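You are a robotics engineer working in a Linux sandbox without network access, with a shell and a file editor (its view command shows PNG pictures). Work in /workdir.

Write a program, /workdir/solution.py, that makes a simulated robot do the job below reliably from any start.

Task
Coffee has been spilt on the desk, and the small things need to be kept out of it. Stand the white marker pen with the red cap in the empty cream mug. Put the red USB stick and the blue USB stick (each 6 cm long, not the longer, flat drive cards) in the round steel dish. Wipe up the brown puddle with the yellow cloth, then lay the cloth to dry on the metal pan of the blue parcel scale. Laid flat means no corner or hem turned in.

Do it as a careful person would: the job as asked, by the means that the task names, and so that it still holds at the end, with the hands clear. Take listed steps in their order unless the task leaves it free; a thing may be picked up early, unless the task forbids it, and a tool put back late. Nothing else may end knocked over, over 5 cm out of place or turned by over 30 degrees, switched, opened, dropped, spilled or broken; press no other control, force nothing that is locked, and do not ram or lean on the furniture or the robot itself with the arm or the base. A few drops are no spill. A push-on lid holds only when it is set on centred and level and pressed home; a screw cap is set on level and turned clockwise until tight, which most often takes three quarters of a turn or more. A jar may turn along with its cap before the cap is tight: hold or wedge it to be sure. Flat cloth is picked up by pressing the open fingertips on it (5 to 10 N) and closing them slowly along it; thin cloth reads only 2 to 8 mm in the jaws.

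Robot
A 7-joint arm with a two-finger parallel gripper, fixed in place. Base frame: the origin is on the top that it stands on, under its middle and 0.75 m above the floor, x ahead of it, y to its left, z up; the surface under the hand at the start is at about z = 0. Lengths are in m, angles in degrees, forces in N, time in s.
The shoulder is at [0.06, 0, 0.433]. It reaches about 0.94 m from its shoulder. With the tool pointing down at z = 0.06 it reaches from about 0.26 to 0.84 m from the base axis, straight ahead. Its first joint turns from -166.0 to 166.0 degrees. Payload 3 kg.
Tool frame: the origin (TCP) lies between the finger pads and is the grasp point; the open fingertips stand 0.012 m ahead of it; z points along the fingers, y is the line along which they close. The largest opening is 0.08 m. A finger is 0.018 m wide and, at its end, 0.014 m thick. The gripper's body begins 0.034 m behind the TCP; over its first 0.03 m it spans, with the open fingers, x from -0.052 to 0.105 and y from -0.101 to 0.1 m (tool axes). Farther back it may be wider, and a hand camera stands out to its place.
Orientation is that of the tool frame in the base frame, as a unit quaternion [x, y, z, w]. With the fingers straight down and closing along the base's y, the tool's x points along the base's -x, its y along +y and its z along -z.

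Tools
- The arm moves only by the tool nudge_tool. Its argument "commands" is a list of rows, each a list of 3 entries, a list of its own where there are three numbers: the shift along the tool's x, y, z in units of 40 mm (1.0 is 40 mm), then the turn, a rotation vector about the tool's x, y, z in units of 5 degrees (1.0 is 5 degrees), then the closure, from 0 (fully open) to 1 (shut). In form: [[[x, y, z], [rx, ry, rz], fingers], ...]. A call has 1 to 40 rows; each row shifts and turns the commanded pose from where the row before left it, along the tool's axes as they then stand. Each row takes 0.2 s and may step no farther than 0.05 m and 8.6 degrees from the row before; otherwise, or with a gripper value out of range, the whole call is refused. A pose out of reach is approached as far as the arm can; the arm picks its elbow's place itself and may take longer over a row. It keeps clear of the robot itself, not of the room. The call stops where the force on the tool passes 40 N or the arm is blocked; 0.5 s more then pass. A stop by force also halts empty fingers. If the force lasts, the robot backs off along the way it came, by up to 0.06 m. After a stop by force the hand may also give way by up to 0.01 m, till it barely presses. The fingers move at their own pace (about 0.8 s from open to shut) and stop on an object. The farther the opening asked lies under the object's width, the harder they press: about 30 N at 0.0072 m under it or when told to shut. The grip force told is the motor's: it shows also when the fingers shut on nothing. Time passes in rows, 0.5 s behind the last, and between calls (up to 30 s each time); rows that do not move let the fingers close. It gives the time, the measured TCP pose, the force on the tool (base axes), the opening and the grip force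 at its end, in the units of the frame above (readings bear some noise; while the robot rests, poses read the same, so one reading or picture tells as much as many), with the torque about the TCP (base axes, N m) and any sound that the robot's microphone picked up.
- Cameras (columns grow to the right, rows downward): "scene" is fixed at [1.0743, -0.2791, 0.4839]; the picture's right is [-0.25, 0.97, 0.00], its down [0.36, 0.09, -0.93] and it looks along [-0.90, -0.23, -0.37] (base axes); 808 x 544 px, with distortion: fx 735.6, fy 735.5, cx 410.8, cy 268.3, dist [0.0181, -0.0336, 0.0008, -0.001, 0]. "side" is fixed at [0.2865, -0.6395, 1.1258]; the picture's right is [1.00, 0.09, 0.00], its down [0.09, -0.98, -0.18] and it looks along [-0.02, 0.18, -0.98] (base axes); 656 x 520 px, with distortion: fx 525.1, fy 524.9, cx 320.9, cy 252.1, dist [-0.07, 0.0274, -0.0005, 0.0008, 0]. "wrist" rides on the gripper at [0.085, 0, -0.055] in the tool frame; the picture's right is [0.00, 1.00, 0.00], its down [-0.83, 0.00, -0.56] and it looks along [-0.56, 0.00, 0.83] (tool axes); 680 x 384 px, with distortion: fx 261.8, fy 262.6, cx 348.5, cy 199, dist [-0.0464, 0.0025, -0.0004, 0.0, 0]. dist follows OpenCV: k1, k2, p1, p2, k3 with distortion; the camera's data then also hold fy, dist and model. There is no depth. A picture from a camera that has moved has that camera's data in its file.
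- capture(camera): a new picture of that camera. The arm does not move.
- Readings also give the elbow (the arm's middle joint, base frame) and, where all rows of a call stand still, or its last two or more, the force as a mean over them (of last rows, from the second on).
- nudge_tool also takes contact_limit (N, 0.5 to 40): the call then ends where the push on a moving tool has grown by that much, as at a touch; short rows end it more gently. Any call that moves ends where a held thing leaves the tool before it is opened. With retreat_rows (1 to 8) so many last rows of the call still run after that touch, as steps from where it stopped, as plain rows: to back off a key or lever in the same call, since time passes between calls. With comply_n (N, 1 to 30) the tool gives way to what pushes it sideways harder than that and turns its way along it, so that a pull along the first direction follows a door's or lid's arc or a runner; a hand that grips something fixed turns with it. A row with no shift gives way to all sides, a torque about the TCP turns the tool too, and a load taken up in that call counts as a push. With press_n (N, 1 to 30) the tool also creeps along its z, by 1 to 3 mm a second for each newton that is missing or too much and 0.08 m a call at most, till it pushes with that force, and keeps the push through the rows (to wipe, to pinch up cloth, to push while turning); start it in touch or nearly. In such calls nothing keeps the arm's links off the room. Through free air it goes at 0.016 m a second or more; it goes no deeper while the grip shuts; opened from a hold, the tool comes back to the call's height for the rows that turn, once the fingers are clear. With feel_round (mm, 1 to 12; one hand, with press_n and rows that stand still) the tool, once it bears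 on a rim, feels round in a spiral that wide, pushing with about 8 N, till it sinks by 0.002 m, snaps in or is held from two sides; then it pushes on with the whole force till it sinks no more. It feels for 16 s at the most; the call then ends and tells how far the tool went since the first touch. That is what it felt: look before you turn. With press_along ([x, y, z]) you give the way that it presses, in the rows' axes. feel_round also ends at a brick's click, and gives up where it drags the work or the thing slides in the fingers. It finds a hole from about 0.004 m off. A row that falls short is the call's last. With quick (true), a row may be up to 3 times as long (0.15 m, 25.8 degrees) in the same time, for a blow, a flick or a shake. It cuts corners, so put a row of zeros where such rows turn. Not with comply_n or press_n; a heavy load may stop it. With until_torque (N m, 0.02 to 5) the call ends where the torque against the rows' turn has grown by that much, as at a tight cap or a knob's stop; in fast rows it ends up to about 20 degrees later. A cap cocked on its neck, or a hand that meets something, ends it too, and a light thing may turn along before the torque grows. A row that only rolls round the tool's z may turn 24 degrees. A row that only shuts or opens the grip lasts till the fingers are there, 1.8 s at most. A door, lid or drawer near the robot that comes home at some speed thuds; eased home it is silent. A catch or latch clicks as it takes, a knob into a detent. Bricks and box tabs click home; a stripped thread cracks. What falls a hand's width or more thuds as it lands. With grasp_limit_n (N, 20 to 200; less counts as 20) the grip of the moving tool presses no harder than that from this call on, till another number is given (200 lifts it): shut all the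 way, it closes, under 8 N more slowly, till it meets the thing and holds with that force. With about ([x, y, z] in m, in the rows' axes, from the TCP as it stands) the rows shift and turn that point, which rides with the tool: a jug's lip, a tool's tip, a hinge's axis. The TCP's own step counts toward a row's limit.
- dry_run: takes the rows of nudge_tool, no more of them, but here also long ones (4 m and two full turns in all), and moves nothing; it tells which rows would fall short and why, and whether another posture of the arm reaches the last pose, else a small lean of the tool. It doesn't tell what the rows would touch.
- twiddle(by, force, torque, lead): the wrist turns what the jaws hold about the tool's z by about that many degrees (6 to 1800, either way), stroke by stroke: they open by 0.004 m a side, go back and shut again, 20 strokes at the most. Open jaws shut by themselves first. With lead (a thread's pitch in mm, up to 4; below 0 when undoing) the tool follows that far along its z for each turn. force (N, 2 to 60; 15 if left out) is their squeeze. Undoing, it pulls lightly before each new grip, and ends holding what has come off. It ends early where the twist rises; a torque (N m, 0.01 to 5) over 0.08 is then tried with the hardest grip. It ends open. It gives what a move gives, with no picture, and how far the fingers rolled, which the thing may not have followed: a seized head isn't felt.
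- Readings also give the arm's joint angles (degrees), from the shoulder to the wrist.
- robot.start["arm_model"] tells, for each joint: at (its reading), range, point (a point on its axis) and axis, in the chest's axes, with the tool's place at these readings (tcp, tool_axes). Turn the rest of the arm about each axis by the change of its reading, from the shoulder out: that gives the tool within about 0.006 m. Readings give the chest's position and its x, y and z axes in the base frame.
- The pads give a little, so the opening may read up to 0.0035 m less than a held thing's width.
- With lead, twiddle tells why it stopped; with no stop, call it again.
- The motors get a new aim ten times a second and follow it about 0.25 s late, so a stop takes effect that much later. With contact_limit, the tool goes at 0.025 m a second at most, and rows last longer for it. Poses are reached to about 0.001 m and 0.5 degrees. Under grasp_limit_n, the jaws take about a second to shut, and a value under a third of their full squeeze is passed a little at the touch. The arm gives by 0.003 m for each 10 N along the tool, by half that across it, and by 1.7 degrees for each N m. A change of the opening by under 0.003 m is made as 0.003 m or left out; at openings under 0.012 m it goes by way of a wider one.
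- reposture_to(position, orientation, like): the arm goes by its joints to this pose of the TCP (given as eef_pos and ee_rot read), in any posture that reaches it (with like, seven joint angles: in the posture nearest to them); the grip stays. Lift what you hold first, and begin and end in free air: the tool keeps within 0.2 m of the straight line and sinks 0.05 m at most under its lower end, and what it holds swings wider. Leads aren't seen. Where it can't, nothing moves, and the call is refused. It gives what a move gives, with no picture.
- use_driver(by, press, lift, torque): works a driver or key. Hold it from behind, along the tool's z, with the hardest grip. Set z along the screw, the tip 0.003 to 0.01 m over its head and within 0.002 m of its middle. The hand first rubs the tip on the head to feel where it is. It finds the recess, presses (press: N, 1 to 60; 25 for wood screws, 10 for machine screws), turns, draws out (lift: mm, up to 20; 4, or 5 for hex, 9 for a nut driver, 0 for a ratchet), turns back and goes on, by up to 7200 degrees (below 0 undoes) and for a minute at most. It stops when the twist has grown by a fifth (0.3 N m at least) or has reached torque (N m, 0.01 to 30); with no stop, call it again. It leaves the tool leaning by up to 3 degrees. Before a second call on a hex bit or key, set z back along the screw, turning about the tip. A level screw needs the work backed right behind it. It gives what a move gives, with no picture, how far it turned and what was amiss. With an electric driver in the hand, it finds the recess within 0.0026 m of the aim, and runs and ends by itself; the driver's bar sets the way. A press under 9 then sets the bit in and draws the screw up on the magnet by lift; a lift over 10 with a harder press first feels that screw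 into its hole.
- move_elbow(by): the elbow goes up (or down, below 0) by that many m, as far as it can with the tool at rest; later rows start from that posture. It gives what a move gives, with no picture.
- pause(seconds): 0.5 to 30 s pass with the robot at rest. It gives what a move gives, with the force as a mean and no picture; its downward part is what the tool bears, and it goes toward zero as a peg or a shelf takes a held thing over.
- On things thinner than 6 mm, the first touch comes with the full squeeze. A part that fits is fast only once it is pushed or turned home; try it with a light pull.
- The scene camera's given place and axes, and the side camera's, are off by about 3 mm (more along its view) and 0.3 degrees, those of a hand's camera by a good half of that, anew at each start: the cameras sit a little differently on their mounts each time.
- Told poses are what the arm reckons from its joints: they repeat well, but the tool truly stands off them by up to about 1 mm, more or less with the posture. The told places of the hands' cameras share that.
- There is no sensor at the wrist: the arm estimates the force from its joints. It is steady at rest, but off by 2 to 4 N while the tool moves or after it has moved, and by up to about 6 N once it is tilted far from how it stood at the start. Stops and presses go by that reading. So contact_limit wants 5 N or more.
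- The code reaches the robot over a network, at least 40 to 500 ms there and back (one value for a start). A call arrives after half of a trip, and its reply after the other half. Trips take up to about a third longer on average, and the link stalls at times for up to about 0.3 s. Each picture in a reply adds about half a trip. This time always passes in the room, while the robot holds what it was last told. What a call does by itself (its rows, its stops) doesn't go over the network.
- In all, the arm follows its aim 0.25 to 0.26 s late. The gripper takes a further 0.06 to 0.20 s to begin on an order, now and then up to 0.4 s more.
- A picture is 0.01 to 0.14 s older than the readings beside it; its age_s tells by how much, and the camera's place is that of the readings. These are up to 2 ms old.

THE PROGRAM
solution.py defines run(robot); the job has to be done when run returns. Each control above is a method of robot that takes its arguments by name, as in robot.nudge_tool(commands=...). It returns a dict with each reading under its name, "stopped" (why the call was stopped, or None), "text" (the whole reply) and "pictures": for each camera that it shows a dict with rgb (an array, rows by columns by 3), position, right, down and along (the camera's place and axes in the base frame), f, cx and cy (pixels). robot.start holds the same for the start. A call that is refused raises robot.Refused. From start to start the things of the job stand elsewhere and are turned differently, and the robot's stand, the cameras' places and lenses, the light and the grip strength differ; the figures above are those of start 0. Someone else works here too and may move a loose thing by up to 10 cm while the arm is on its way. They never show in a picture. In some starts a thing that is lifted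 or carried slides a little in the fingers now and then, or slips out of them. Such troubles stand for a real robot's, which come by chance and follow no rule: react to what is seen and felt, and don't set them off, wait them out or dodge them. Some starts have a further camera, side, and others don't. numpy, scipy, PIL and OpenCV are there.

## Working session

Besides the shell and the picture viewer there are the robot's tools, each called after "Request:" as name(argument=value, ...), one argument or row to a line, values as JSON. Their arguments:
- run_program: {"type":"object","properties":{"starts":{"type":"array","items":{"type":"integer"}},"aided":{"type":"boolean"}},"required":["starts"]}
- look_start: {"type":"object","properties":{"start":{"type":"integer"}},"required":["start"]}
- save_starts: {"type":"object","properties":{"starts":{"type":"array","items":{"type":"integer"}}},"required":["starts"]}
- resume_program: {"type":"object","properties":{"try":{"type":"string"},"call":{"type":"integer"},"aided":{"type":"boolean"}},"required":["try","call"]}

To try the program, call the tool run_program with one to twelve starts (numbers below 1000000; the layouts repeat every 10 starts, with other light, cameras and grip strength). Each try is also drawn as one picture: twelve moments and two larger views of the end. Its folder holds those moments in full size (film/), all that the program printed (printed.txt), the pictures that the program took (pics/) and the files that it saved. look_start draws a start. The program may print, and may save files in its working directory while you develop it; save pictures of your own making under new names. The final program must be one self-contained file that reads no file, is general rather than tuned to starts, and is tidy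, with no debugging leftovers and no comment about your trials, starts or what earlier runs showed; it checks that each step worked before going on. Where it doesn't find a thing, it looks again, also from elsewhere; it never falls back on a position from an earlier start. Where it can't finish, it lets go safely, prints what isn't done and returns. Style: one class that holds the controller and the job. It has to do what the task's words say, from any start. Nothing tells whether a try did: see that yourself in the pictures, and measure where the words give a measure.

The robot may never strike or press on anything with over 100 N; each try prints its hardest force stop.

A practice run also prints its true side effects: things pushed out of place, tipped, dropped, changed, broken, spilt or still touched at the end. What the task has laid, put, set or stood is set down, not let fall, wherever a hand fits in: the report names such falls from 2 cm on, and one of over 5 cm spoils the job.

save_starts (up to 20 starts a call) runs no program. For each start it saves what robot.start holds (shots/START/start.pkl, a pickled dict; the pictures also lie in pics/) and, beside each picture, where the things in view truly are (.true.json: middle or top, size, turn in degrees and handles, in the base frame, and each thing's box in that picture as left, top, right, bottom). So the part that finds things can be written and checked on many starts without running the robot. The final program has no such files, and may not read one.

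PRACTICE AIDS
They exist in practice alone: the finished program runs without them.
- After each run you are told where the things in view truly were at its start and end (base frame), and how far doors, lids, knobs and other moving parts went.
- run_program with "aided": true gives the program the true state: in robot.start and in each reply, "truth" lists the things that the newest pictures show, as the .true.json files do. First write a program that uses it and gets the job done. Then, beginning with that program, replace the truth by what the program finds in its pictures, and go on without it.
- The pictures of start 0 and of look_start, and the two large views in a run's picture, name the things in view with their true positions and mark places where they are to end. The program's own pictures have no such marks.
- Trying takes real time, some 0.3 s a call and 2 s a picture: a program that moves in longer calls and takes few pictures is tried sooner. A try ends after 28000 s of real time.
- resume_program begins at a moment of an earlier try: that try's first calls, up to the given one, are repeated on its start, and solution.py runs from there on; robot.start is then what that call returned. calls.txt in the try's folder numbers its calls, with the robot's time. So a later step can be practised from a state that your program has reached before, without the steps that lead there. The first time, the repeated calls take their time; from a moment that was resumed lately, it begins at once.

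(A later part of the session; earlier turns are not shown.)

```bash
cd /workdir && sed -n 480,960p src/d_job.py
```

```text
        return (self.surface(cloth.points) == PAN_TOP).mean() > 0.25

    def guesses(self, name):
        """Places where the pictures of the whole desk suggest that a thing is."""
        grid = square(self.middle, 0.6, 0.002)
        if name != "marker" and name not in STICKS:
            found = [self.measure(name, self.overview, grid)]
        else:
            found = agree([thing for picture in self.overview
                           for thing in self.sightings(name, picture, grid)])
            if name == "marker":
                found += agree([cap for picture in self.overview
                                for cap in find_sticks(picture, is_red, grid)])
            # A patch of colour on a tall thing is not something that lies on the desk.
            found.sort(key=lambda thing: self.obstacles.query(at_height(thing.centre, 0.12))[0] < 0.024)
        return [thing.centre for thing in found
                if thing and apart(thing.centre, self.arm.shoulder) < 0.9][:3]

    def places_to_look(self, name):
        if name in self.things:
            yield self.things[name].centre
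        else:
            yield from self.guesses(name)
        for stations in (STATIONS, MORE_STATIONS):
            self.survey(stations)
            yield from self.guesses(name)

    def locate(self, name):
        """Find a thing and measure it from close by."""
        for place in self.places_to_look(name):
            for _ in range(3):
                pictures = self.look_at(place, 0.2 if name == "mug" else 0.25)
                thing = self.measure(name, pictures, square(place, 0.24, 0.0012))
                if thing is None:
                    self.failed.append(self.chosen)
                    break
                self.note(name, thing)
                if apart(thing.centre, place) < (0.015 if name == "mug" else 0.06):
                    return thing
                place = thing.centre
        raise RuntimeError(f"the {name} is nowhere to be seen")

    def recheck(self, name):
        """Look once more at the mug, the dish or the pan; tell how far it is from where it was."""
        before = self.things[name].centre
        picture = self.snap()
        thing = self.measure(name, [picture], square(before, 0.2, 0.0015))
        if thing and self.is_known(name, thing):
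            self.note(name, thing)
            return thing.centre - before, picture
        return None, picture

    # ------------------------------------------------------------------------------ picking up

    def still_there(self, name):
        """Look once more from just above the marker or a stick; tell how far off it lies."""
        thing = self.things[name]
        picture, grid = self.snap(), square(thing.centre, 0.1, 0.0007)
        seen = self.sightings(name, picture, grid, thing.lift)
        for sighting in seen:
            if (apart(sighting.centre, thing.centre) < 0.01
                    and abs(wrap(sighting.yaw - thing.yaw, 180)) < 8):
                return at_height(sighting.centre - thing.centre, 0.0) * sighting.whole
        if name == "marker" and not seen:
            # Seen end on, the barrel hides the plug.
            cap = thing.centre + MARKER_CAP_AT * unit(thing.yaw)
            for red in colour_blobs(picture, is_red, grid, cap[2], 400e-6):
                if apart(red.centre, cap) < 0.012:
                    return (red.centre - cap) @ unit(thing.yaw + 90) * unit(thing.yaw + 90)
        self.chosen = None
        raise RuntimeError(f"the {name} is not where it was")

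    def pick(self, name, plan):
        """Carry out a grasp and lift the thing a little."""
        self.gap = plan.gap
        self.travel(plan.above)
        if self.lower(plan.near) > 0.004:
            raise RuntimeError(f"the hand met something on its way to the {name}")
        if self.lower(shifted(plan.grasp, self.still_there(name))) > 0.005:
            raise RuntimeError(f"the hand met something on its way to the {name}")
        self.set_gap(0.0)
        self.take(name, plan.width, plan.load)
        self.move(plan.near, plan.above, stride=0.02)
        self.check_hold()

    # ------------------------------------------------------------------------------ the marker

    def marker_grasps(self, marker):
        """Slanted grasps near either end, from which the marker can be swung upright."""
        for end, reds in ((180, (MARKER_PLUG, MARKER_CAP)), (0, (MARKER_CAP, MARKER_PLUG))):
            outward = unit(marker.yaw + end)
            tip = marker.centre + MARKER_LENGTH / 2 * outward
            for (yaw, pitch, cost), inset in product(
                    ((180, 32, 0.0), (180, 22, 1.5), (180, 14, 4.0), (0, -14, 6.0)), (0.024, 0.03)):
                plan = grasp_plan(tip - (MARKER_LENGTH - inset) * outward, marker.lift,
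                                  marker.yaw + end + yaw, pitch, 0.042)
                plan.cost = cost + (end == 0) + (inset > 0.024)
                position, rotation = plan.grasp
                plan.grip = Record(tip=rotation.T @ (tip - position), axis=rotation.T @ outward,
                                   reds=reds)
                plan.width, plan.load = (0.012, 0.026), marker_balls(plan.grip)
                yield plan

    def marker_stands(self, grip):
        """Ways to stand the held marker in the mug, each with a pose that shows the mug first."""
        mug = self.things["mug"]
        upright = -np.degrees(np.arctan2(grip.axis[0], grip.axis[2]))
        halfway = at_height(mug.centre, (MUG_RIM + MUG_FLOOR) / 2)
        for lean, yaw, side in product((8, 15), range(0, 360, 20), (-90, 90)):
            rotation = hand(yaw, upright - lean * np.sign(upright))
            down = rotation @ grip.axis
            foot = halfway + down * (MUG_FLOOR - halfway[2]) / down[2]
            stand = (foot - rotation @ grip.tip, rotation)
            over = (at_height(mug.centre, MUG_RIM + 0.025) - rotation @ grip.tip, rotation)
            retreat = np.interp(upright, (-75, -20), (0.15, 0.0))
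            peek = shifted(over, 0.055 * unit(yaw + side) - retreat * unit(yaw))
            away = shifted(stand, 0.02 * UP - 0.06 * rotation[:, 2])
            yield Record(cost=lean / 10, peek=peek, over=over, stand=stand, away=away,
                         poses=[peek, over, stand, away],
                         tight=[(peek, self.body()), (stand, hand_balls(0.04)[4:])])

    def bring_marker(self, grasp):
        """Carry the marker to the mug, allowing for either of them having moved on the way."""
        for _ in range(6):
            plan = self.choose(self.marker_stands(grasp.grip))
            self.travel(plan.peek, stride=0.03)
            shift, picture = self.recheck("mug")
            grip = marker_in_hand(picture, self.pose, grasp.grip)
            if np.linalg.norm(grip.tip - grasp.grip.tip) > 0.011:
                grasp.grip, self.held.balls = grip, marker_balls(grip)
            elif shift is not None:
                return [shifted(pose, shift / 2) for pose in (plan.over, plan.stand, plan.away)]
            if shift is None:
                self.failed.append(self.chosen)
                self.locate("mug")
        raise RuntimeError("the marker could not be lined up with the mug")

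    def stand_marker(self):
        if "marker" in self.handled and self.marker_in_mug():
            return
        self.locate("mug")
        grasp = self.choose(self.marker_grasps(self.locate("marker")))
        self.pick("marker", grasp)
        for _ in range(4):
            over, stand, away = self.bring_marker(grasp)
            self.travel(over, stride=0.03)
            short = self.lower(shifted(stand, -0.014 * UP), expected=0.022)
            if 0.002 < short < 0.045 and mug_in_view(self.snap(), self.things["mug"].centre):
                break
            self.failed.append(self.chosen)
            self.move(shifted(over, 0.01 * UP), stride=0.02)
        else:
            raise RuntimeError("the marker did not go into the mug")
        self.move(shifted(self.pose, 0.002 * UP))
        self.release(0.022)
        self.move(away, stride=0.012)
        self.rise(0.2)
        if not self.marker_in_mug():
            raise RuntimeError("the marker is not in the mug")

    def marker_in_mug(self):
        """Whether a red end stands out over the mug, with the barrel running down into it."""
        pictures = self.look_at(self.things["mug"].centre, 0.2)
        centre = self.things["mug"].centre
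        top = common_patch(pictures, is_red, centre, 0.062, np.arange(0.1, 0.15, 0.008))
        lying = self.measure("marker", pictures, square(centre, 0.2, 0.0012))
        if lying:
            self.note("marker", lying)
        if lying or top is None:
            return False
        self.note("standing marker", top)
        return apart(marker_foot(pictures, top.centre), centre) < MUG_RADIUS + MARKER_RADIUS

    # ------------------------------------------------------------------------------ the sticks

    def stick_grasps(self, stick):
        """Grasps across the stick; askew or end to end where the hand has no room for those."""
        ways = ((0, 0.036, 0), (-18, 0.042, 2), (18, 0.042, 2), (-34, 0.05, 6), (34, 0.05, 6),
                (90, FULL_GAP, 20))
        for (skew, gap, cost), pitch, half in product(ways, (0, -12, 12, 24), (0, 180)):
            yaw = stick.yaw + skew + half
            plan = grasp_plan(stick.centre, stick.lift, yaw, pitch, gap)
            plan.cost = cost + (pitch / 12) ** 2
            plan.width = (0.04, 0.064) if skew == 90 else (0.005, 0.026)
            lengthwise = plan.grasp[1].T @ unit(yaw - 90 * (skew == 90))
            plan.load = np.array([np.r_[out * (STICK_REACH - 0.009) * lengthwise + 0.008 * UP, 0.009]
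                                  for out in np.linspace(-1, 1, 5)])
            yield plan

    def stick_rests(self, grasp):
        """Ways to lay the held stick to one side of the dish, clear of one that is there."""
        dish = self.things["dish"]
        others = [slab(thing.centre, thing.yaw, (-STICK_REACH, STICK_REACH), (-0.009, 0.009), 0)
                  for name, thing in self.things.items() if name.startswith("stowed")]
        body = self.body(self.readings["finger_gap"] + 0.01, grasp.load)
        for yaw, pitch, side in product(range(0, 360, 15), {0, grasp.pitch / 2, grasp.pitch},
                                        (-115, -90, -65, 65, 90, 115)):
            rotation = hand(yaw, pitch)
            stick = placed(grasp.load, (0 * UP, rotation))
            offset = 0.023 * unit(heading(stick[-1] - stick[0]) + side) - stick[2, :3]
            z = DISH_FLOOR + STICK_HEIGHT / 2 + 0.002 - stick[:, 2].min()
            rest = (at_height(dish.centre + offset, z), rotation)
            cost = abs(grasp.pitch - pitch) / 12 + 3 * abs(unit(side)[0])
            if others:
                low = placed(np.vstack([body[[0, 2]], grasp.load]), rest)
                room = cKDTree(np.vstack(others)[:, :2]).query(low[:, :2])[0].min() - 0.009
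                cost += max(0.008 - room, 0) / 0.0015
            over = shifted(rest, 0.055 * UP)
            yield Record(cost=cost, rest=rest, over=over, poses=[over, rest], tight=[(rest, body)])

    def stow_stick(self, name):
        if "dish" not in self.things:
            self.locate("dish")
        if name in self.handled and self.stick_in_dish(name):
            return
        grasp = self.choose(self.stick_grasps(self.locate(name)))
        self.pick(name, grasp)
        for leeway in (0.006, 0.006, 0.014, 0.014):
            plan = self.choose(self.stick_rests(grasp))
            self.travel(plan.over, stride=0.03)
            shift, _ = self.recheck("dish")
            if shift is None:
                self.failed.append(self.chosen)
                self.locate("dish")
                continue
            if self.lower(shifted(plan.rest, shift - 0.008 * UP), expected=0.011) < 0.008 + leeway:
                break
            self.failed.append(self.chosen)
            self.move(plan.over, stride=0.02)
        else:
            raise RuntimeError(f"the {name} did not get down into the dish")
        self.move(shifted(self.pose, 0.001 * UP))
        self.release(0.01)
        self.move(shifted(plan.over, shift), stride=0.02)
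        if not self.stick_in_dish(name):
            raise RuntimeError(f"the {name} is not in the dish")

    def stick_in_dish(self, name):
        pictures = self.look_at(self.things["dish"].centre)
        patch = common_patch(pictures, STICKS[name], self.things["dish"].centre, 0.064,
                             [DISH_FLOOR + STICK_HEIGHT])
        if patch is None or patch.area < 300e-6:
            return False
        self.note("stowed " + name, patch)
        return True

    # ------------------------------------------------------------------------------ the cloth

    def footing(self, poses, gap):
        """The height of the one surface, desk or pan, that is under both fingers at all the poses.

        None if there is a step or the panel with its keys.
        """
        fingers = [position + side * (gap / 2 + 0.007) * rotation[:, 1]
                   for position, rotation in poses for side in (-1, 1)]
        if (self.surface(fingers, -0.004) == PAN_TOP).all():
            return PAN_TOP
        return None if self.surface(fingers, 0.012).any() or self.overhang(fingers) else 0.0

    def slides(self, cloth, middle, goal, turn):
        """Ways to slide the cloth's middle to a goal and turn it, drawing it by its leading part."""
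        lead = heading(goal - middle)
        if self.wet_hem is not None:
            middle = middle + WET_BIAS * unit(self.wet_hem)
            goal = goal + WET_BIAS * unit(self.wet_hem + turn)
        best, facing = min(0.05, apart(goal, middle)), lead
        if abs(turn) > 45:
            best, facing = 0.0, self.wet_hem
        body = hand_balls(SLIDE_GAP)[4:]
        for ahead, skew in product(np.arange(-0.03, 0.051, 0.016), range(0, 360, 15)):
            grip = middle + ahead * unit(lead)
            finger = (SLIDE_GAP / 2 + 0.007) * unit(lead + skew + 90)
            way = [(grip, lead + skew), (goal + ahead * unit(lead + turn), lead + skew + turn)]
            z = self.footing([(point, hand(yaw)) for point, yaw in way], SLIDE_GAP)
            if z is None or min(depth_inside(cloth, grip + side * finger) for side in (-1, 1)) < 0.014:
                continue
            for pitch in (0, -10, 10):
                start, end = ((at_height(point, z + CLOTH_THICK + FINGERTIP), hand(yaw, pitch))
                              for point, yaw in way)
                above = shifted(start, 0.04 * UP)
                yield Record(cost=1.5 * abs(unit(lead + skew - facing)[1]) + abs(pitch) / 6 + 80 * abs(ahead - best),
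                             above=above, start=start, end=end, poses=[above, start, end],
                             tight=[(start, body), (end, body)])

    def touch_cloth(self, plan, gap):
        self.gap = gap
        self.travel(plan.above)
        if self.lower(shifted(plan.start, -0.01 * UP), expected=0.014) > 0.024:
            raise RuntimeError("the hand met something on its way to the cloth")

    def slide_cloth(self, cloth, middle, goal, turn=0.0):
        """Press the open fingertips on the cloth and draw it along."""
        plan = self.choose(self.slides(cloth, middle, goal, turn))
        self.touch_cloth(plan, SLIDE_GAP)
        self.move((at_height(plan.end[0], self.pose[0][2]), plan.end[1]), stride=0.008, turn=3.0,
                  press_n=6)
        self.things["cloth"] = Record(centre=goal)
        self.move(shifted(self.pose, 0.05 * UP), stride=0.02)

    def drags(self, cloth, lead, goal, heights):
        """Ways to pinch the hem that faces a heading and drag the cloth's middle to a goal."""
        outward = lead + wrap(cloth.yaw - lead, 90)
        line = cloth_middle(cloth) + np.arange(0, 0.1, 0.001)[:, None] * unit(outward)
        hem = max(line, key=lambda point: (depth_inside(cloth, point) > 0, point @ unit(outward)))
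        body = hand_balls(PINCH_GAP)[4:]
        for more, side, pitch, less in product((0, 0.012, 0.024), (-90, 90), (0, -8, 8, -16, 16),
                                               (0, 0.015)):
            grip = (hem - (PINCH_INSET + more) * unit(outward), hand(outward + side, pitch / 2))
            z = self.footing([grip], PINCH_GAP)
            if z is None:
                continue
            start = (at_height(grip[0], z + CLOTH_THICK + FINGERTIP), grip[1])
            spot = goal + (0.042 - less) * unit(lead)
            path = [(at_height(grip[0], heights[0]), hand(outward + side, pitch))]
            path += [(at_height(spot, height), hand(lead + side, pitch)) for height in heights[1:]]
            above = shifted(start, 0.04 * UP)
            swept = np.vstack([placed(body, pose) for pose in along(self.arm, path, 0.02, 10)])
            yield Record(cost=abs(pitch) / 8 + 200 * more + 130 * less + self.crowding(swept),
                         above=above, start=start, path=path, poses=[above, start, *path],
                         tight=[(start, body)])

    def drag_cloth(self, lead, goal, heights):
        """Lift one hem and drag the cloth by it; its tail trails, which keeps it from furling."""
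        plan = self.choose(self.drags(self.things["cloth"], lead, goal, heights))
        self.touch_cloth(plan, PINCH_GAP)
        self.set_gap(PINCH_GAP, rows=2, press_n=7)
        self.set_gap(0.0, rows=8, press_n=7)
        self.set_gap(0.0, rows=2)
        self.take("cloth", (0.001, 0.02), None)
        self.move(*plan.path, stride=0.015)
        self.check_hold()
        self.release(PINCH_GAP)
        self.things["cloth"] = Record(centre=goal - UNROLL / 2 * unit(lead))
        self.move(shifted(self.pose, 0.05 * UP), stride=0.015)

    def stains_at(self, place, least_area):
        """The brown patches about a place on the desk, and the pictures that show them."""
        pictures = self.look_at(place, slant=22)
        cloth = find_cloth(pictures, square(place, 0.3, 0.002))
        return [stain for stain in find_stains(pictures, square(place, 0.1, 0.001), least_area)
                if not self.overhang([stain.centre]) and apart(stain.centre, place) < 0.07
                and not (cloth and depth_inside(cloth, stain.centre) > -0.008)]

    def find_puddle(self):
        for stations in (None, STATIONS, MORE_STATIONS):
            if stations:
                self.survey(stations)
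            stains = find_stains(self.overview, square(self.middle, 0.6, 0.002), 200e-6)
            stains.sort(key=lambda stain: self.overhang([stain.centre]))
            for stain in stains[:3]:
                close = self.stains_at(stain.centre, 200e-6)
                if close:
                    return close[0]
        raise RuntimeError("the puddle is nowhere to be seen")

    def wipe_puddle(self):
        """Draw the cloth over the puddle and off it again until nothing of it shows."""
        if "puddle" not in self.things:
            self.note("puddle", self.find_puddle())
        stain = puddle = self.things["puddle"]
        pan = self.locate("pan")
        for _ in range(4):
            cloth = self.locate("cloth")
            ahead = unit(pan.yaw + 90 * round((heading(stain.centre - cloth.centre) - pan.yaw) / 90))
            level = stain.centre + (cloth.centre - stain.centre) @ ahead * ahead
            if apart(level, cloth.centre) > 0.008 and self.wet_hem is None:
                self.slide_cloth(cloth, cloth.centre, level, wrap(pan.yaw - cloth.yaw, 90))
                cloth = self.locate("cloth")
            far = ((stain.points - stain.centre[:2]) @ ahead[:2]).max()
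            self.slide_cloth(cloth, cloth.centre, stain.centre + (far - 0.05) * ahead)
            if self.wet_hem is None:
                self.wet_hem = heading(ahead)
            cloth = self.locate("cloth")
            near = ((puddle.points - cloth.centre[:2]) @ ahead[:2]).min()
            self.slide_cloth(cloth, cloth.centre,
                             cloth.centre + (near - CLOTH_SIDE / 2 - 0.012) * ahead)
            left = self.stains_at(puddle.centre, 30e-6)
            if not left:
                return
            stain = left[0]
        raise RuntimeError("some of the puddle is left")

    def spread_cloth(self, cloth, goal, leeway):
        """Slide the cloth to a goal, square to the pan; tell whether it then lies flat.

        What is tucked under unrolls on the desk as the cloth is drawn away from it. On the smooth
        pan it comes along instead, so there it is slid out over the edge, where it drops free.
        """
        on_pan, remedies = self.on_pan(cloth), 2
        for left in range(7, -1, -1):
            middle = cloth_middle(cloth, goal if on_pan else None)
            off, turn = apart(middle, goal), wrap(self.things["pan"].yaw - cloth.yaw, 90)
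            flat = cloth.spread > FLAT
            if not left or (flat and off < leeway and abs(turn) < 4):
                return flat and off < 2 * leeway
            if flat or off > 0.015 or abs(turn) > 12:
                self.slide_cloth(cloth, middle, goal, turn)
            elif remedies:
                remedies -= 1
                side = fold_side(cloth, middle)
                way = UNROLL * abs(unit(side - cloth.yaw)).sum() * unit(side)
                self.slide_cloth(cloth, middle, goal + way if on_pan else goal - way)
            else:
                return False
            cloth = self.locate("cloth")

    def line_up_cloth(self, cloth, place):
        """Lay the cloth out before the scale, its heavy wet hem facing away so that it will trail."""
        away = self.things["pan"].yaw
        self.spread_cloth(cloth, place, 0.012)
        if self.wet_hem is not None and abs(wrap(away - self.wet_hem)) > 45:
            cloth = self.things["cloth"]
            self.slide_cloth(cloth, cloth_middle(cloth), place, wrap(away - self.wet_hem))
            self.wet_hem = away
            self.spread_cloth(self.locate("cloth"), place, 0.012)

    def lay_cloth(self):
        """Drag the cloth over the panel and past the pan's far edge, and draw it back from there."""
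        cloth = self.locate("cloth")
        pan = self.things["pan"] if self.surface(cloth.points).any() else self.locate("pan")
        overshoot = UNROLL * unit(pan.yaw)
        before = at_height(pan.centre, 0.0) + overshoot + unit(pan.yaw) * (
            PAN_SIZE[0] / 2 + PANEL_DEPTH + CLOTH_SIDE / 2)
        if self.on_pan(cloth):
            if self.spread_cloth(cloth, pan.centre, 0.007):
                return
            self.drag_cloth(pan.yaw, before + overshoot, DRAG_OFF)
            cloth = self.locate("cloth")
        self.line_up_cloth(cloth, before)
        self.drag_cloth(pan.yaw + 180, pan.centre - overshoot, DRAG_ON)
        cloth = self.locate("cloth")
        if not (self.on_pan(cloth) and self.spread_cloth(cloth, pan.centre, 0.007)):
            self.chosen = None
            raise RuntimeError("the cloth does not lie flat on the pan")

    # ------------------------------------------------------------------------------ the whole

    def attempt(self, step, *arguments):
        """Do a step, beginning it again after each trouble; tell whether it worked."""
        for _ in range(6):
            if self.bumps >= 3:
                break
            try:
                step(*arguments)
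                return True
            except (RuntimeError, self.robot.Refused) as trouble:
                print(f"Trouble: {trouble}.")
            if self.chosen is not None:
                self.failed.append(self.chosen)
            self.recover()
        return False

    def recover(self):
        for _ in range(2):
            try:
                self.let_go()
                return
            except (RuntimeError, self.robot.Refused) as trouble:
                print(f"Trouble in letting go: {trouble}.")

    def run(self):
        steps = [("look the desk over", self.survey),
                 ("stand the marker in the mug", self.stand_marker),
                 ("put the red USB stick in the dish", self.stow_stick, "red stick"),
                 ("put the blue USB stick in the dish", self.stow_stick, "blue stick"),
                 ("wipe up the puddle", self.wipe_puddle),
                 ("lay the cloth flat on the scale", self.lay_cloth)]
        undone = [text for text, *step in steps if not self.attempt(*step)]
        print("Not done: " + "; ".join(undone) + "." if undone else "The job is done.")


def run(robot):
    DeskTidier(robot).run()
```

```bash
cd /workdir && cat src/z_debug.py; cat exp/f1.py; cat lg.sh; cat rd.py; cat off.py; cat ed.py
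```

```text
# ---- development hooks (not part of the final file)
import time as _time, traceback as _tb, pickle as _pk
_LOG = []; _ST = {}
def _log(*a):
    _LOG.append(' '.join(str(x) for x in a)); open('log.txt', 'w').write('\n'.join(_LOG) + '\n')
def _f(v):
    if isinstance(v, tuple) and len(v) == 2 and getattr(v[1], 'shape', 0) == (3, 3):
        return '<%s y%d t%d>' % (_f(v[0]), heading(v[1][:, 1]) - 90, np.degrees(np.arcsin(np.clip(v[1][2, 0], -1, 1))))
    if isinstance(v, np.ndarray): return str((v * 1000).round().astype(int).tolist()).replace(' ', '') if v.size <= 3 else '..'
    if isinstance(v, (float, np.floating)): return '%.4g' % v
    if isinstance(v, Record): return '{' + ' '.join(k + '=' + _f(x) for k, x in vars(v).items() if k not in ('poses', 'tight', 'points', 'load', 'near', 'above', 'away', 'over', 'path', 'outline', 'hems', 'corners', 'width', 'reds', 'trail', 'peek')) + '}'
    if isinstance(v, dict): return 'pic'
    if isinstance(v, (list, tuple)): return '[' + ','.join(_f(x) for x in v) + ']' if len(v) < 5 else '[%d]' % len(v)
    return getattr(v, '__name__', str(v))
class _Spy:
    def __init__(s, r): s.r = r; s.start = r.start; s.Refused = r.Refused; s.n = 0; s.seen = {}; s.last = r.start; s.caps = []; s.truth(r.start)
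    def truth(s, rep):
        k = 0
        for t in rep.get('truth') or []:
            n = t['name']
            if 'centre' not in t or n not in ('marker pen', 'usb stick', 'yellow microfibre cloth', 'mug', 'steel parts dish', 'parcel scale'): continue
            if n == 'usb stick': k += 1; n += str(k)
            d = str([t.get(x) for x in ('centre', 'yaw', 'tilt', 'own_corners', 'top_z', 'lies_open') if x in t]).replace(' ', '')
            if s.seen.get(n) != d: s.seen[n] = d; _log('        TRUE', n, d)
    def __getattr__(s, name):
        def call(**k):
            rep = getattr(s.r, name)(**k); s.n += 1
            if 'eef_pos' in rep:
                s.last = rep
                _log('    #%d' % s.n, 't', rep['time'], len(k.get('commands', [])), {a: b for a, b in k.items() if a != 'commands'} or '', _f((np.array(rep['eef_pos']), Rotation.from_quat(rep['ee_rot']).as_matrix())), 'F', rep['ft_force'], 'gap', rep['finger_gap'], rep['gripper_force'], 'q', str([round(j) for j in rep['joint angles']]).replace(' ', ''), (rep['stopped'] or '')[:70], [l for l in rep['text'].split('\n') if 'sound' in l or 'heard' in l] or '')
            elif name == 'dry_run':
                if 'short' in rep['text']: _log('    #%d dry' % s.n, rep['text'][:160])
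            else:
                _log('    #%d cap%d' % (s.n, len(s.caps)), k['camera']); s.truth(rep)
                s.caps.append(dict(cam=k['camera'], n=s.n, truth=rep.get('truth'), **{x: s.last.get(x) for x in ('eef_pos', 'ee_rot', 'finger_gap')})); _pk.dump(s.caps, open('caps.pkl', 'wb'))
            return rep
        return call
def _wrap(name):
    f = getattr(DeskTidier, name)
    def g(self, *a, **k):
        t = _time.process_time()
        if name in _STEPS: _log('>>', name, *[_f(x) for x in a])
        if name == 'choose' and getattr(a[0], '__name__', '') in ('marker_grasps', 'marker_stands', 'stick_grasps', 'stick_rests', 'slides', 'drags'):
            _ST[self.robot.n] = _pk.dumps({x: (v if x != 'readings' else {y: z for y, z in v.items() if y != 'pictures'}) for x, v in vars(self).items() if x not in ('robot', 'mount', 'overview', 'panorama', 'obstacles', 'raised') and not callable(v)} | {'obs': self.obstacles.data.astype(np.float16), 'fn': a[0].__name__, 'args': {x: v for x, v in a[0].gi_frame.f_locals.items() if x != 'self'}})
        try: r = f(self, *a, **k)
        except Exception as e:
            _log('!!', name, repr(e)[:150]); raise
        if name not in _STEPS: _log('  =', name, *[x for x in a if isinstance(x, str)], _f(r), 'cpu%.1f' % (_time.process_time() - t))
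        if name == 'survey': _log('  back', self.back, 'edges', _f(self.edges), 'walls', len(self.walls), {k: _f(v) for k, v in self.things.items()})
        return r
    setattr(DeskTidier, name, g)
_STEPS = [n for n in ('survey', 'stand_marker', 'stow_stick', 'wipe_puddle', 'lay_cloth', 'let_go', 'pinch_cloth', 'locate', 'pick', 'slide_cloth', 'drag_cloth', 'bring_marker', 'spread_cloth') if hasattr(DeskTidier, n)]
for _n in _STEPS + ['choose', 'measure', 'guesses', 'still_there', 'lower', 'marker_in_mug', 'stick_in_dish', 'find_puddle', 'held_marker', 'recheck', 'stains_at', 'centre_cloth']:
    if hasattr(DeskTidier, _n): _wrap(_n)
_mih = marker_in_hand
def marker_in_hand(*a):
    r = _mih(*a); _log('  = in_hand', _f(r)); return r
_miv = mug_in_view
def mug_in_view(*a):
    r = _miv(*a); _log('  = mug_in_view', r); return r
def run(robot):
    job = DeskTidier(_Spy(robot))
    try: _main(job)
    except Exception: _log(_tb.format_exc()); print(_tb.format_exc().replace('^', '')[-200:])
    _pk.dump(_ST, open('states.pkl', 'wb'))
    np.save('raised.npy', job.raised.astype(np.float32)); _log('RSS', __import__('resource').getrusage(0).ru_maxrss // 1000)
def _main(job): job.run()

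import random as _rnd
def _main(job):
    R = _rnd.Random(int(job.robot.start['pictures']['wrist']['f'] * 1000))
    todo = {'marker': 1, 'red stick': 1, 'blue stick': 1, 'cloth': 1}
    send = job.send
    def faulty(rows, **options):
        if job.held and todo.get(job.held.name) and len(rows) > 6 and not options:
            todo[job.held.name] -= 1
            k = max(1, int(round(len(rows) * R.uniform(0.2 if job.held.name == 'cloth' else 0.45, 1.0))))
            _log('INJECT', job.held.name, k, len(rows))
            g = 1 - (job.readings['finger_gap'] + 0.008) / FULL_GAP
            z = [0, 0, 0]
            job.readings = job.robot.nudge_tool(commands=(rows[:k] + [[z, z, g]] * 3)[:40])
            job.readings = job.robot.nudge_tool(commands=[[z, z, g]] * 3)
            job.readings = job.robot.nudge_tool(commands=[[z, z, 1.0]])
            if job.readings['finger_gap'] < job.held.width[0]: job.lose()
            rows = rows[k:]
        return send(rows, **options)
    job.send = faulty
    job.run()
#!/bin/sh
# lg.sh run_start [from_call to_call]  : compact log
f=$(ls -d runs/$1)/log.txt
if [ -z "$2" ]; then awk '/^    #/{n=$1} /^(>>|!!|  back)/{print n, $0}' $f | cut -c1-${W:-170}
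else awk -v a=$2 -v b=$3 '/^    #/{n=substr($1,2)+0} n>=a&&n<=b' $f | sed "s/^ *//; s/{'contact_limit': 6.0}/CL/; s/stopped in row \([0-9]*\): the force on the tool changed.*/TOUCH/; s/, /,/g" | cut -c1-${W:-170}; fi
import glob,pickle,numpy as np,cv2,sys
from geo import loadpic
from scipy.spatial.transform import Rotation as Rot
def caps(run):
    "captures of a debug run, with file, pose and truth"
    d=glob.glob(f'runs/{run}')[0]
    C=pickle.load(open(d+'/caps.pkl','rb'))
    F=sorted([f for f in glob.glob(d+'/pics/*.png') if int(f.split('/')[-1].split('_')[0])>0],key=lambda f:int(f.split('/')[-1].split('_')[0]))
    for c,f in zip(C,F):
        c['file']=f; c['pose']=(np.array(c['eef_pos']),Rot.from_quat(c['ee_rot']).as_matrix())
    return C[:len(F)]
def dev(C,ks):
    import solution as S
    w=[c for c in C if c['cam']=='wrist'][0]; p0=loadpic(w['file']); g=S.grey_gains(p0['rgb']); out=[]
    for k in ks:
        c=C[k]; p=loadpic(c['file'])
        for x in ('position','right','down','along'): p[x]=np.array(p[x])
        p['image']=S.balanced(p['rgb'],g if c['cam']=='wrist' else S.grey_gains(p['rgb'])) if hasattr(S,'balanced') else p['rgb']*g
        p['clear']=~S.finger_mask(p,*c['pose'],c['finger_gap']) if c['cam']=='wrist' else np.ones(p['rgb'].shape[:2],bool)
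        p['pose']=c['pose']; p['truth']=c['truth']; p['gap']=c['finger_gap']; out.append(p)
    return out
def show(ims,cols,name='v/a.png'):
    ims=[np.clip(i,0,255).astype(np.uint8) for i in ims]; h=max(i.shape[0] for i in ims); w=max(i.shape[1] for i in ims)
    ims=[np.pad(i,((0,h-i.shape[0]),(0,w-i.shape[1]),(0,0))) for i in ims]
    while len(ims)%cols: ims.append(ims[0]*0)
    cv2.imwrite(name,np.vstack([np.hstack(ims[i:i+cols]) for i in range(0,len(ims),cols)])[:,:,::-1])
if __name__=='__main__':
    # rd.py cols scale run:call,call,a-b ...   (by call number)
    ims=[]
    for a in sys.argv[3:]:
        run,ns=a.split(':'); C=caps(run)
        for r in ns.split(','):
            lo,hi=map(int,(r.split('-')*2)[:2])
            for c in C:
                if lo<=c['n']<=hi:
                    im=loadpic(c['file'])['rgb']; s=float(sys.argv[2])*384/im.shape[0]; im=cv2.resize(im,None,fx=s,fy=s,interpolation=cv2.INTER_AREA)
                    cv2.putText(im,f"{run}#{c['n']}",(3,12),0,0.45,(0,255,0)); ims.append(im)
    show(ims,int(sys.argv[1]))
"offline job with a fake robot"
import pickle,numpy as np,solution as S,time
from rd import *
class Fake:
    class Refused(Exception): pass
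    def __init__(s,st): s.start=st; s.n=0
    def dry_run(s,**k): return {'text':'ok'}
def load(run,n=None):
    s=int(run.split('start')[1]); st=pickle.load(open(f'shots/{s%10}/start.pkl','rb')); S._log=lambda *a:None; S._pk=type('X',(),{'dumps':staticmethod(lambda x:b'')})
    j=S.DeskTidier(Fake(st)); T=pickle.load(open(f'runs/{run}/states.pkl','rb')); k=min(T) if n is None else max(x for x in T if x<=n); D=pickle.loads(T[k]); j.__dict__.update(D)
    j.raised=np.load(f'runs/{run}/raised.npy').astype(float); j.obstacles=S.cKDTree(D['obs'].astype(float)); C=caps(run); j.C=C
    p=dev(C,[[i for i,c in enumerate(C) if c['cam']=='wrist'][0]])[0]; j.mount=(p,*p['pose']); return j
A,V,C,J='src/a_head.py','src/b_vision.py','src/c_arm.py','src/d_job.py'
def sub(f,a,b):
    s=open(f).read(); assert s.count(a)==1,(f,a,s.count(a)); open(f,'w').write(s.replace(a,b))
def cut(f,a,b,new):
    s=open(f).read(); assert s.count(a)==1,(a,s.count(a)); i=s.index(a); j=s.index(b,i) if b else len(s); open(f,'w').write(s[:i]+new+s[j:])
```

```bash
cd /workdir && cat src/b_vision.py | sed -n 1,300p
```

```text
# ---------------------------------------------------------------------------------- pictures

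def project(picture, points):
    """Pixel columns and rows of points; far outside the picture for those out of view."""
    rays = np.asarray(points, float) - picture["position"]
    depth = rays @ picture["along"]
    ahead = depth > 1e-3
    depth = np.where(ahead, depth, 1.0)
    x, y = rays @ picture["right"] / depth, rays @ picture["down"] / depth
    k1, k2, p1, p2, k3 = picture.get("dist", (0.0,) * 5)
    r2 = x * x + y * y
    gain = 1 + r2 * (k1 + r2 * (k2 + r2 * k3))
    u = picture["f"] * (x * gain + 2 * p1 * x * y + p2 * (r2 + 2 * x * x))
    v = picture.get("fy", picture["f"]) * (y * gain + p1 * (r2 + 2 * y * y) + 2 * p2 * x * y)
    pixels = np.stack([u + picture["cx"], v + picture["cy"]], axis=-1)
    return np.where((ahead & (r2 < 4.0))[..., None], pixels, -1e4)


def finger_mask(picture, position, rotation, gap):
    """The pixels of a hand picture that the fingers hide."""
    mask = np.zeros(picture["rgb"].shape[:2], np.uint8)
    sections = [(0.015, -0.002, 0.017, 0.012), (-0.008, -0.002, 0.018, 0.012),
                (-0.022, 0.004, 0.033, 0.014), (-0.04, 0.004, 0.036, 0.016)]
    for side in (-1, 1):
        for pair in zip(sections, sections[1:]):
            corners = [(x, side * (gap / 2 + y), z) for z, inner, outer, half in pair
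                       for x in (-half, half) for y in (inner, outer)]
            pixels = project(picture, position + np.array(corners) @ rotation.T)
            pixels = pixels[pixels[:, 0] > -1e3].astype(np.int32)
            if len(pixels) > 2:
                cv2.fillConvexPoly(mask, cv2.convexHull(pixels), 1)
    return mask > 0


def grey_gains(rgb):
    """Channel gains that turn the desk, the commonest nearly grey surface, truly grey."""
    pixels = cv2.blur(rgb.astype(np.float32), (7, 7))[::6, ::6].reshape(-1, 3)
    high, low = pixels.max(axis=1), pixels.min(axis=1)
    grey = pixels[(low > 20) & (high < 200) & (low > 0.72 * high)]
    if len(grey) < 100:
        return np.ones(3, np.float32)
    return np.median(grey.mean(axis=1, keepdims=True) / grey, axis=0).astype(np.float32)


def balanced(rgb, gains):
    """A white-balanced image; highlights are left alone, as their channels are clipped."""
    share = np.clip((250 - rgb.max(axis=2, keepdims=True).astype(np.float32)) / 50, 0, 1)
    return rgb * (1 + share * (gains - 1))


def square(centre, half, cell):
    """A square grid on the desk: columns run along x, rows along y."""
    return Record(origin=np.asarray(centre[:2], float) - half, cell=cell,
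                  size=int(round(2 * half / cell)) + 1)


def grid_point(grid, column, row, z):
    return at_height(grid.origin + grid.cell * np.array([column, row]), z)


def sample(image, grid, points):
    """The values of a grid's image at points."""
    cells = np.rint((np.asarray(points)[..., :2] - grid.origin) / grid.cell).astype(int)
    cells = np.clip(cells, 0, grid.size - 1)
    return image[cells[..., 1], cells[..., 0]]


def top_view(picture, grid, z):
    """The picture redrawn on the level plane at height z, and the cells that it shows."""
    steps = np.arange(grid.size) * grid.cell
    x, y = np.meshgrid(grid.origin[0] + steps, grid.origin[1] + steps)
    pixels = project(picture, np.stack([x, y, np.full_like(x, z)], axis=-1)).astype(np.float32)
    image = cv2.remap(picture["image"], pixels, None, cv2.INTER_LINEAR,
                      borderMode=cv2.BORDER_REPLICATE)
    shown = cv2.remap(picture["clear"].astype(np.uint8), pixels, None, cv2.INTER_NEAREST)
    return image, shown > 0


def shrink(mask, cells):
    return cv2.erode(mask.astype(np.uint8), disc(cells)) > 0


def grow(mask, cells):
    return cv2.dilate(mask.astype(np.uint8), disc(cells)) > 0


def disc(cells):
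    return cv2.getStructuringElement(cv2.MORPH_ELLIPSE, (2 * cells + 1, 2 * cells + 1))


# ---------------------------------------------------------------------------------- colours

def warmth(image):
    """Red level, saturation and hue (0 red, 1 yellow) of the warm colours in an image."""
    red, green, blue = cv2.split(cv2.GaussianBlur(image, (0, 0), 1.0))
    return red, (red - blue) / (red + 6), (green - blue) / np.maximum(red - blue, 1)


def is_red(image):
    """Red plastic, whether in shade or paled by glare."""
    level, saturation, hue = warmth(image)
    deep = ((level > 18) & (saturation > np.interp(level, (60, 200), (0.4, 0.22)))
            & (hue < np.interp(level, (40, 90), (0.27, 0.23))))
    pale = (level > 60) & (saturation > np.interp(level, (60, 200), (0.27, 0.16))) & (hue < 0.12)
    return deep | pale


def is_blue(image):
    red, green, blue = cv2.split(cv2.GaussianBlur(image, (0, 0), 1.0))
    least = np.interp(blue, (120, 230), (0.22, 0.15))
    return (blue - red > least * (blue + 6)) & (blue - green > 0.52 * (blue - red))


def is_slate(image):
    red, _, blue = cv2.split(cv2.GaussianBlur(image, (0, 0), 1.0))
    return blue - red > 0.07 * (blue + 6)


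def is_yellow(image):
    """The cloth, whether deep in shade, stained or washed out by the light."""
    level, saturation, hue = warmth(image)
    least = np.interp(level, (30, 60, 170, 210, 250), (0.62, 0.66, 0.55, 0.38, 0.3))
    deep = (level > 25) & (saturation > least) & (hue > np.interp(level, (170, 230), (0.56, 0.76)))
    return deep | ((saturation > np.interp(level, (100, 250), (0.5, 0.11))) & (hue > 0.92))


def is_lemon(image):
    """The clean cloth, as against things of a more orange yellow."""
    level, saturation, hue = warmth(image)
    pale = (level > 150) & (saturation > np.interp(level, (170, 250), (0.35, 0.18))) & (hue > 0.82)
    return pale | (is_yellow(image) & (hue > 0.78))


def is_brown(image):
    level, saturation, hue = warmth(image)
    return (level < 110) & (saturation > 0.33) & (hue > 0.1) & (hue < 0.52)


def is_beige(image):
    """Cream and beige: the mug, the floor and the walls."""
    _, saturation, hue = warmth(image)
    return (saturation > 0.14) & (hue > 0.4) & (hue < 1.1) & ~is_yellow(image)


def colour_share(pictures, colour, grid, z):
    """For each cell, the share of the pictures showing it that show it in this colour."""
    votes, count = np.zeros((2, grid.size, grid.size), np.float32)
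    for picture in pictures:
        image, shown = top_view(picture, grid, z)
        votes += colour(image) & shown
        count += shown
    return votes / np.maximum(count, 1), count


def blobs(mask, shown, grid, z, least_area):
    """The connected patches of a mask, each with its place, size and direction."""
    labels, _ = ndimage.label(mask & shown)
    inside = shrink(np.pad(shown[1:-1, 1:-1], 1), 2)
    found = []
    for number, box in enumerate(ndimage.find_objects(labels), 1):
        patch = ndimage.binary_fill_holes(labels[box] == number)
        area = patch.sum() * grid.cell ** 2
        if area < max(least_area, 3 * grid.cell ** 2):
            continue
        rows, columns = np.nonzero(patch)
        points = grid.origin + grid.cell * np.c_[columns + box[1].start, rows + box[0].start]
        spread, axes = np.linalg.eigh(np.cov(points.T))
        width, length = np.sqrt(12 * np.maximum(spread, 0))
        found.append(Record(centre=at_height(points.mean(axis=0), z), yaw=heading(axes[:, 1]),
                            length=length, width=width, area=area, points=points,
                            whole=bool(inside[box][patch].all())))
    return found


def colour_blobs(picture, colour, grid, z, least_area):
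    image, shown = top_view(picture, grid, z)
    return blobs(colour(image), shown, grid, z, least_area)


# ---------------------------------------------------------------------------------- outlines

def edge_field(pictures, grid, z):
    """The edges that the pictures agree on at height z, as doubled-angle complex numbers."""
    total = np.zeros((grid.size, grid.size), np.complex64)
    count = np.zeros(total.shape, np.float32)
    for picture in pictures:
        image, shown = top_view(picture, grid, z)
        shown = shrink(shown, 2)
        level = cv2.GaussianBlur(np.log(image + 12), (0, 0), 0.0012 / grid.cell)
        along_y, along_x = np.gradient(level, 1000 * grid.cell, axis=(0, 1))
        doubled = ((along_x + 1j * along_y) ** 2).mean(axis=2)
        total += shown * doubled / (np.abs(doubled) + 0.02 ** 2)
        count += shown
    return total / np.maximum(count, min(2, len(pictures)))


def outline_fit(field, weight, normal):
    """How well an outline, given by its weights and normals, fits at each cell: 1 at best."""
    kernel = weight * np.exp(-2j * normal) / weight.sum()
    return fftconvolve(field, kernel[::-1, ::-1], mode="same").real


def offsets(reach, cell):
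    steps = np.arange(-int(reach / cell) - 3, int(reach / cell) + 4) * cell
    return np.meshgrid(steps, steps)


def ring_fit(field, cell, radii):
    x, y = offsets(max(radii) + 0.003, cell)
    weight = sum(np.exp(-0.5 * ((np.hypot(x, y) - r) / (0.7 * cell)) ** 2) for r in radii)
    return outline_fit(field, weight, np.arctan2(y, x))


def rectangle_fit(field, cell, size, yaw):
    x, y = offsets(np.hypot(*size) / 2, cell)
    cos, sin, _ = unit(yaw)
    ends, sides = abs(cos * x + sin * y) - size[0] / 2, abs(cos * y - sin * x) - size[1] / 2
    weight = np.exp(-0.5 * (np.maximum(ends, sides) / (0.8 * cell)) ** 2)
    return outline_fit(field, weight, np.radians(yaw + 90 * (sides > ends)))


def peak(score, grid, z):
    row, column = np.unravel_index(np.argmax(score), score.shape)
    return Record(centre=grid_point(grid, column, row, z), score=float(score[row, column]))


def local_mean(image, radius, cell):
    kernel = disc(int(radius / cell)).astype(np.float32)
    return cv2.filter2D(image, -1, kernel / kernel.sum())


# ---------------------------------------------------------------------------------- things

def find_mug(pictures, grid):
    """The mug: a rim of the right size at the right height, and cream inside."""
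    rim = ring_fit(edge_field(pictures, grid, MUG_RIM - 0.001), grid.cell,
                   (MUG_RADIUS, MUG_RADIUS - 0.0045))
    cream = local_mean(colour_share(pictures, is_beige, grid, MUG_RIM)[0], 0.033, grid.cell)
    mug = peak(rim * np.clip(cream / 0.45, 0, 1), grid, MUG_RIM)
    return mug if mug.score > 0.4 else None


def find_dish(pictures, grid):
    """The dish: a rim of the right size at the right height."""
    rim = ring_fit(edge_field(pictures, grid, DISH_RIM - 0.001), grid.cell,
                   (DISH_RADIUS, DISH_RADIUS - 0.004))
    dish = peak(rim, grid, DISH_RIM)
    return dish if dish.score > 0.3 else None


def find_pan(pictures, grid):
    """The scale's pan; yaw points from its middle to the blue panel."""
    field = edge_field(pictures, grid, PAN_TOP - 0.001)

    def best(yaws, size):
        fits = [(peak(rectangle_fit(field, grid.cell, size, yaw), grid, PAN_TOP), yaw)
                for yaw in yaws]
        return max(fits, key=lambda fit: fit[0].score)

    pan, yaw = best(np.arange(0, 90, 2.5), (np.mean(PAN_SIZE),) * 2)
    slate, _ = colour_share(pictures, is_slate, grid, PANEL_TOP)
    low_edges = edge_field(pictures, grid, PANEL_TOP)

    def panel_fit(side):
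        strip = np.array([[pan.centre + out * unit(side) + across * unit(side + 90)
                           for across in np.arange(-0.075, 0.076, 0.003)]
                          for out in PAN_SIZE[0] / 2 + np.arange(0.01, PANEL_DEPTH + 0.004, 0.002)])
        lines = (sample(low_edges, grid, strip) * np.exp(-2j * np.radians(side))).real
        return sample(slate, grid, strip[6:]).mean() + lines[6:].mean()

    yaw = max(yaw + 90.0 * np.arange(4), key=panel_fit)
    pan, pan_yaw = best(yaw + np.arange(-2, 2.1, 0.5), PAN_SIZE)
    pan.yaw = wrap(pan_yaw)
    return pan if pan.score > 0.4 else None


def find_markers(picture, grid, z=MARKER_RADIUS):
    """Lying markers: a red cap, a pale barrel and a red plug in line; yaw points to the cap."""
    image, shown = top_view(picture, grid, z)
    reds = blobs(is_red(image), shown, grid, z, 25e-6)
    found = []
    for cap in reds:
        if not (0.03 < cap.length < 0.07 and 0.012 < cap.width < 0.036):
            continue
        for plug in reds:
            miss = abs(apart(cap.centre, plug.centre) - (MARKER_CAP_AT - MARKER_PLUG_AT))
            yaw = heading(cap.centre - plug.centre)
            if plug.area > 0.6 * cap.area or miss > 0.011 or abs(wrap(yaw - cap.yaw, 180)) > 25:
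                continue
            barrel = plug.centre + np.linspace(0.012, 0.075, 22)[:, None] * unit(yaw)
            pale = np.percentile(sample(image, grid, barrel)[:, 1], 25)
            if pale < min(45, 1.7 * np.median(sample(image, grid, cap.points)[:, 1])):
                continue
            middle = (cap.centre + plug.centre - (MARKER_CAP_AT + MARKER_PLUG_AT) * unit(yaw)) / 2
            found.append(Record(centre=middle, yaw=yaw, whole=cap.whole and plug.whole,
                                misfit=miss + abs(cap.width - 0.02) + 0.3 / pale))
    return sorted(found, key=lambda marker: marker.misfit)
```

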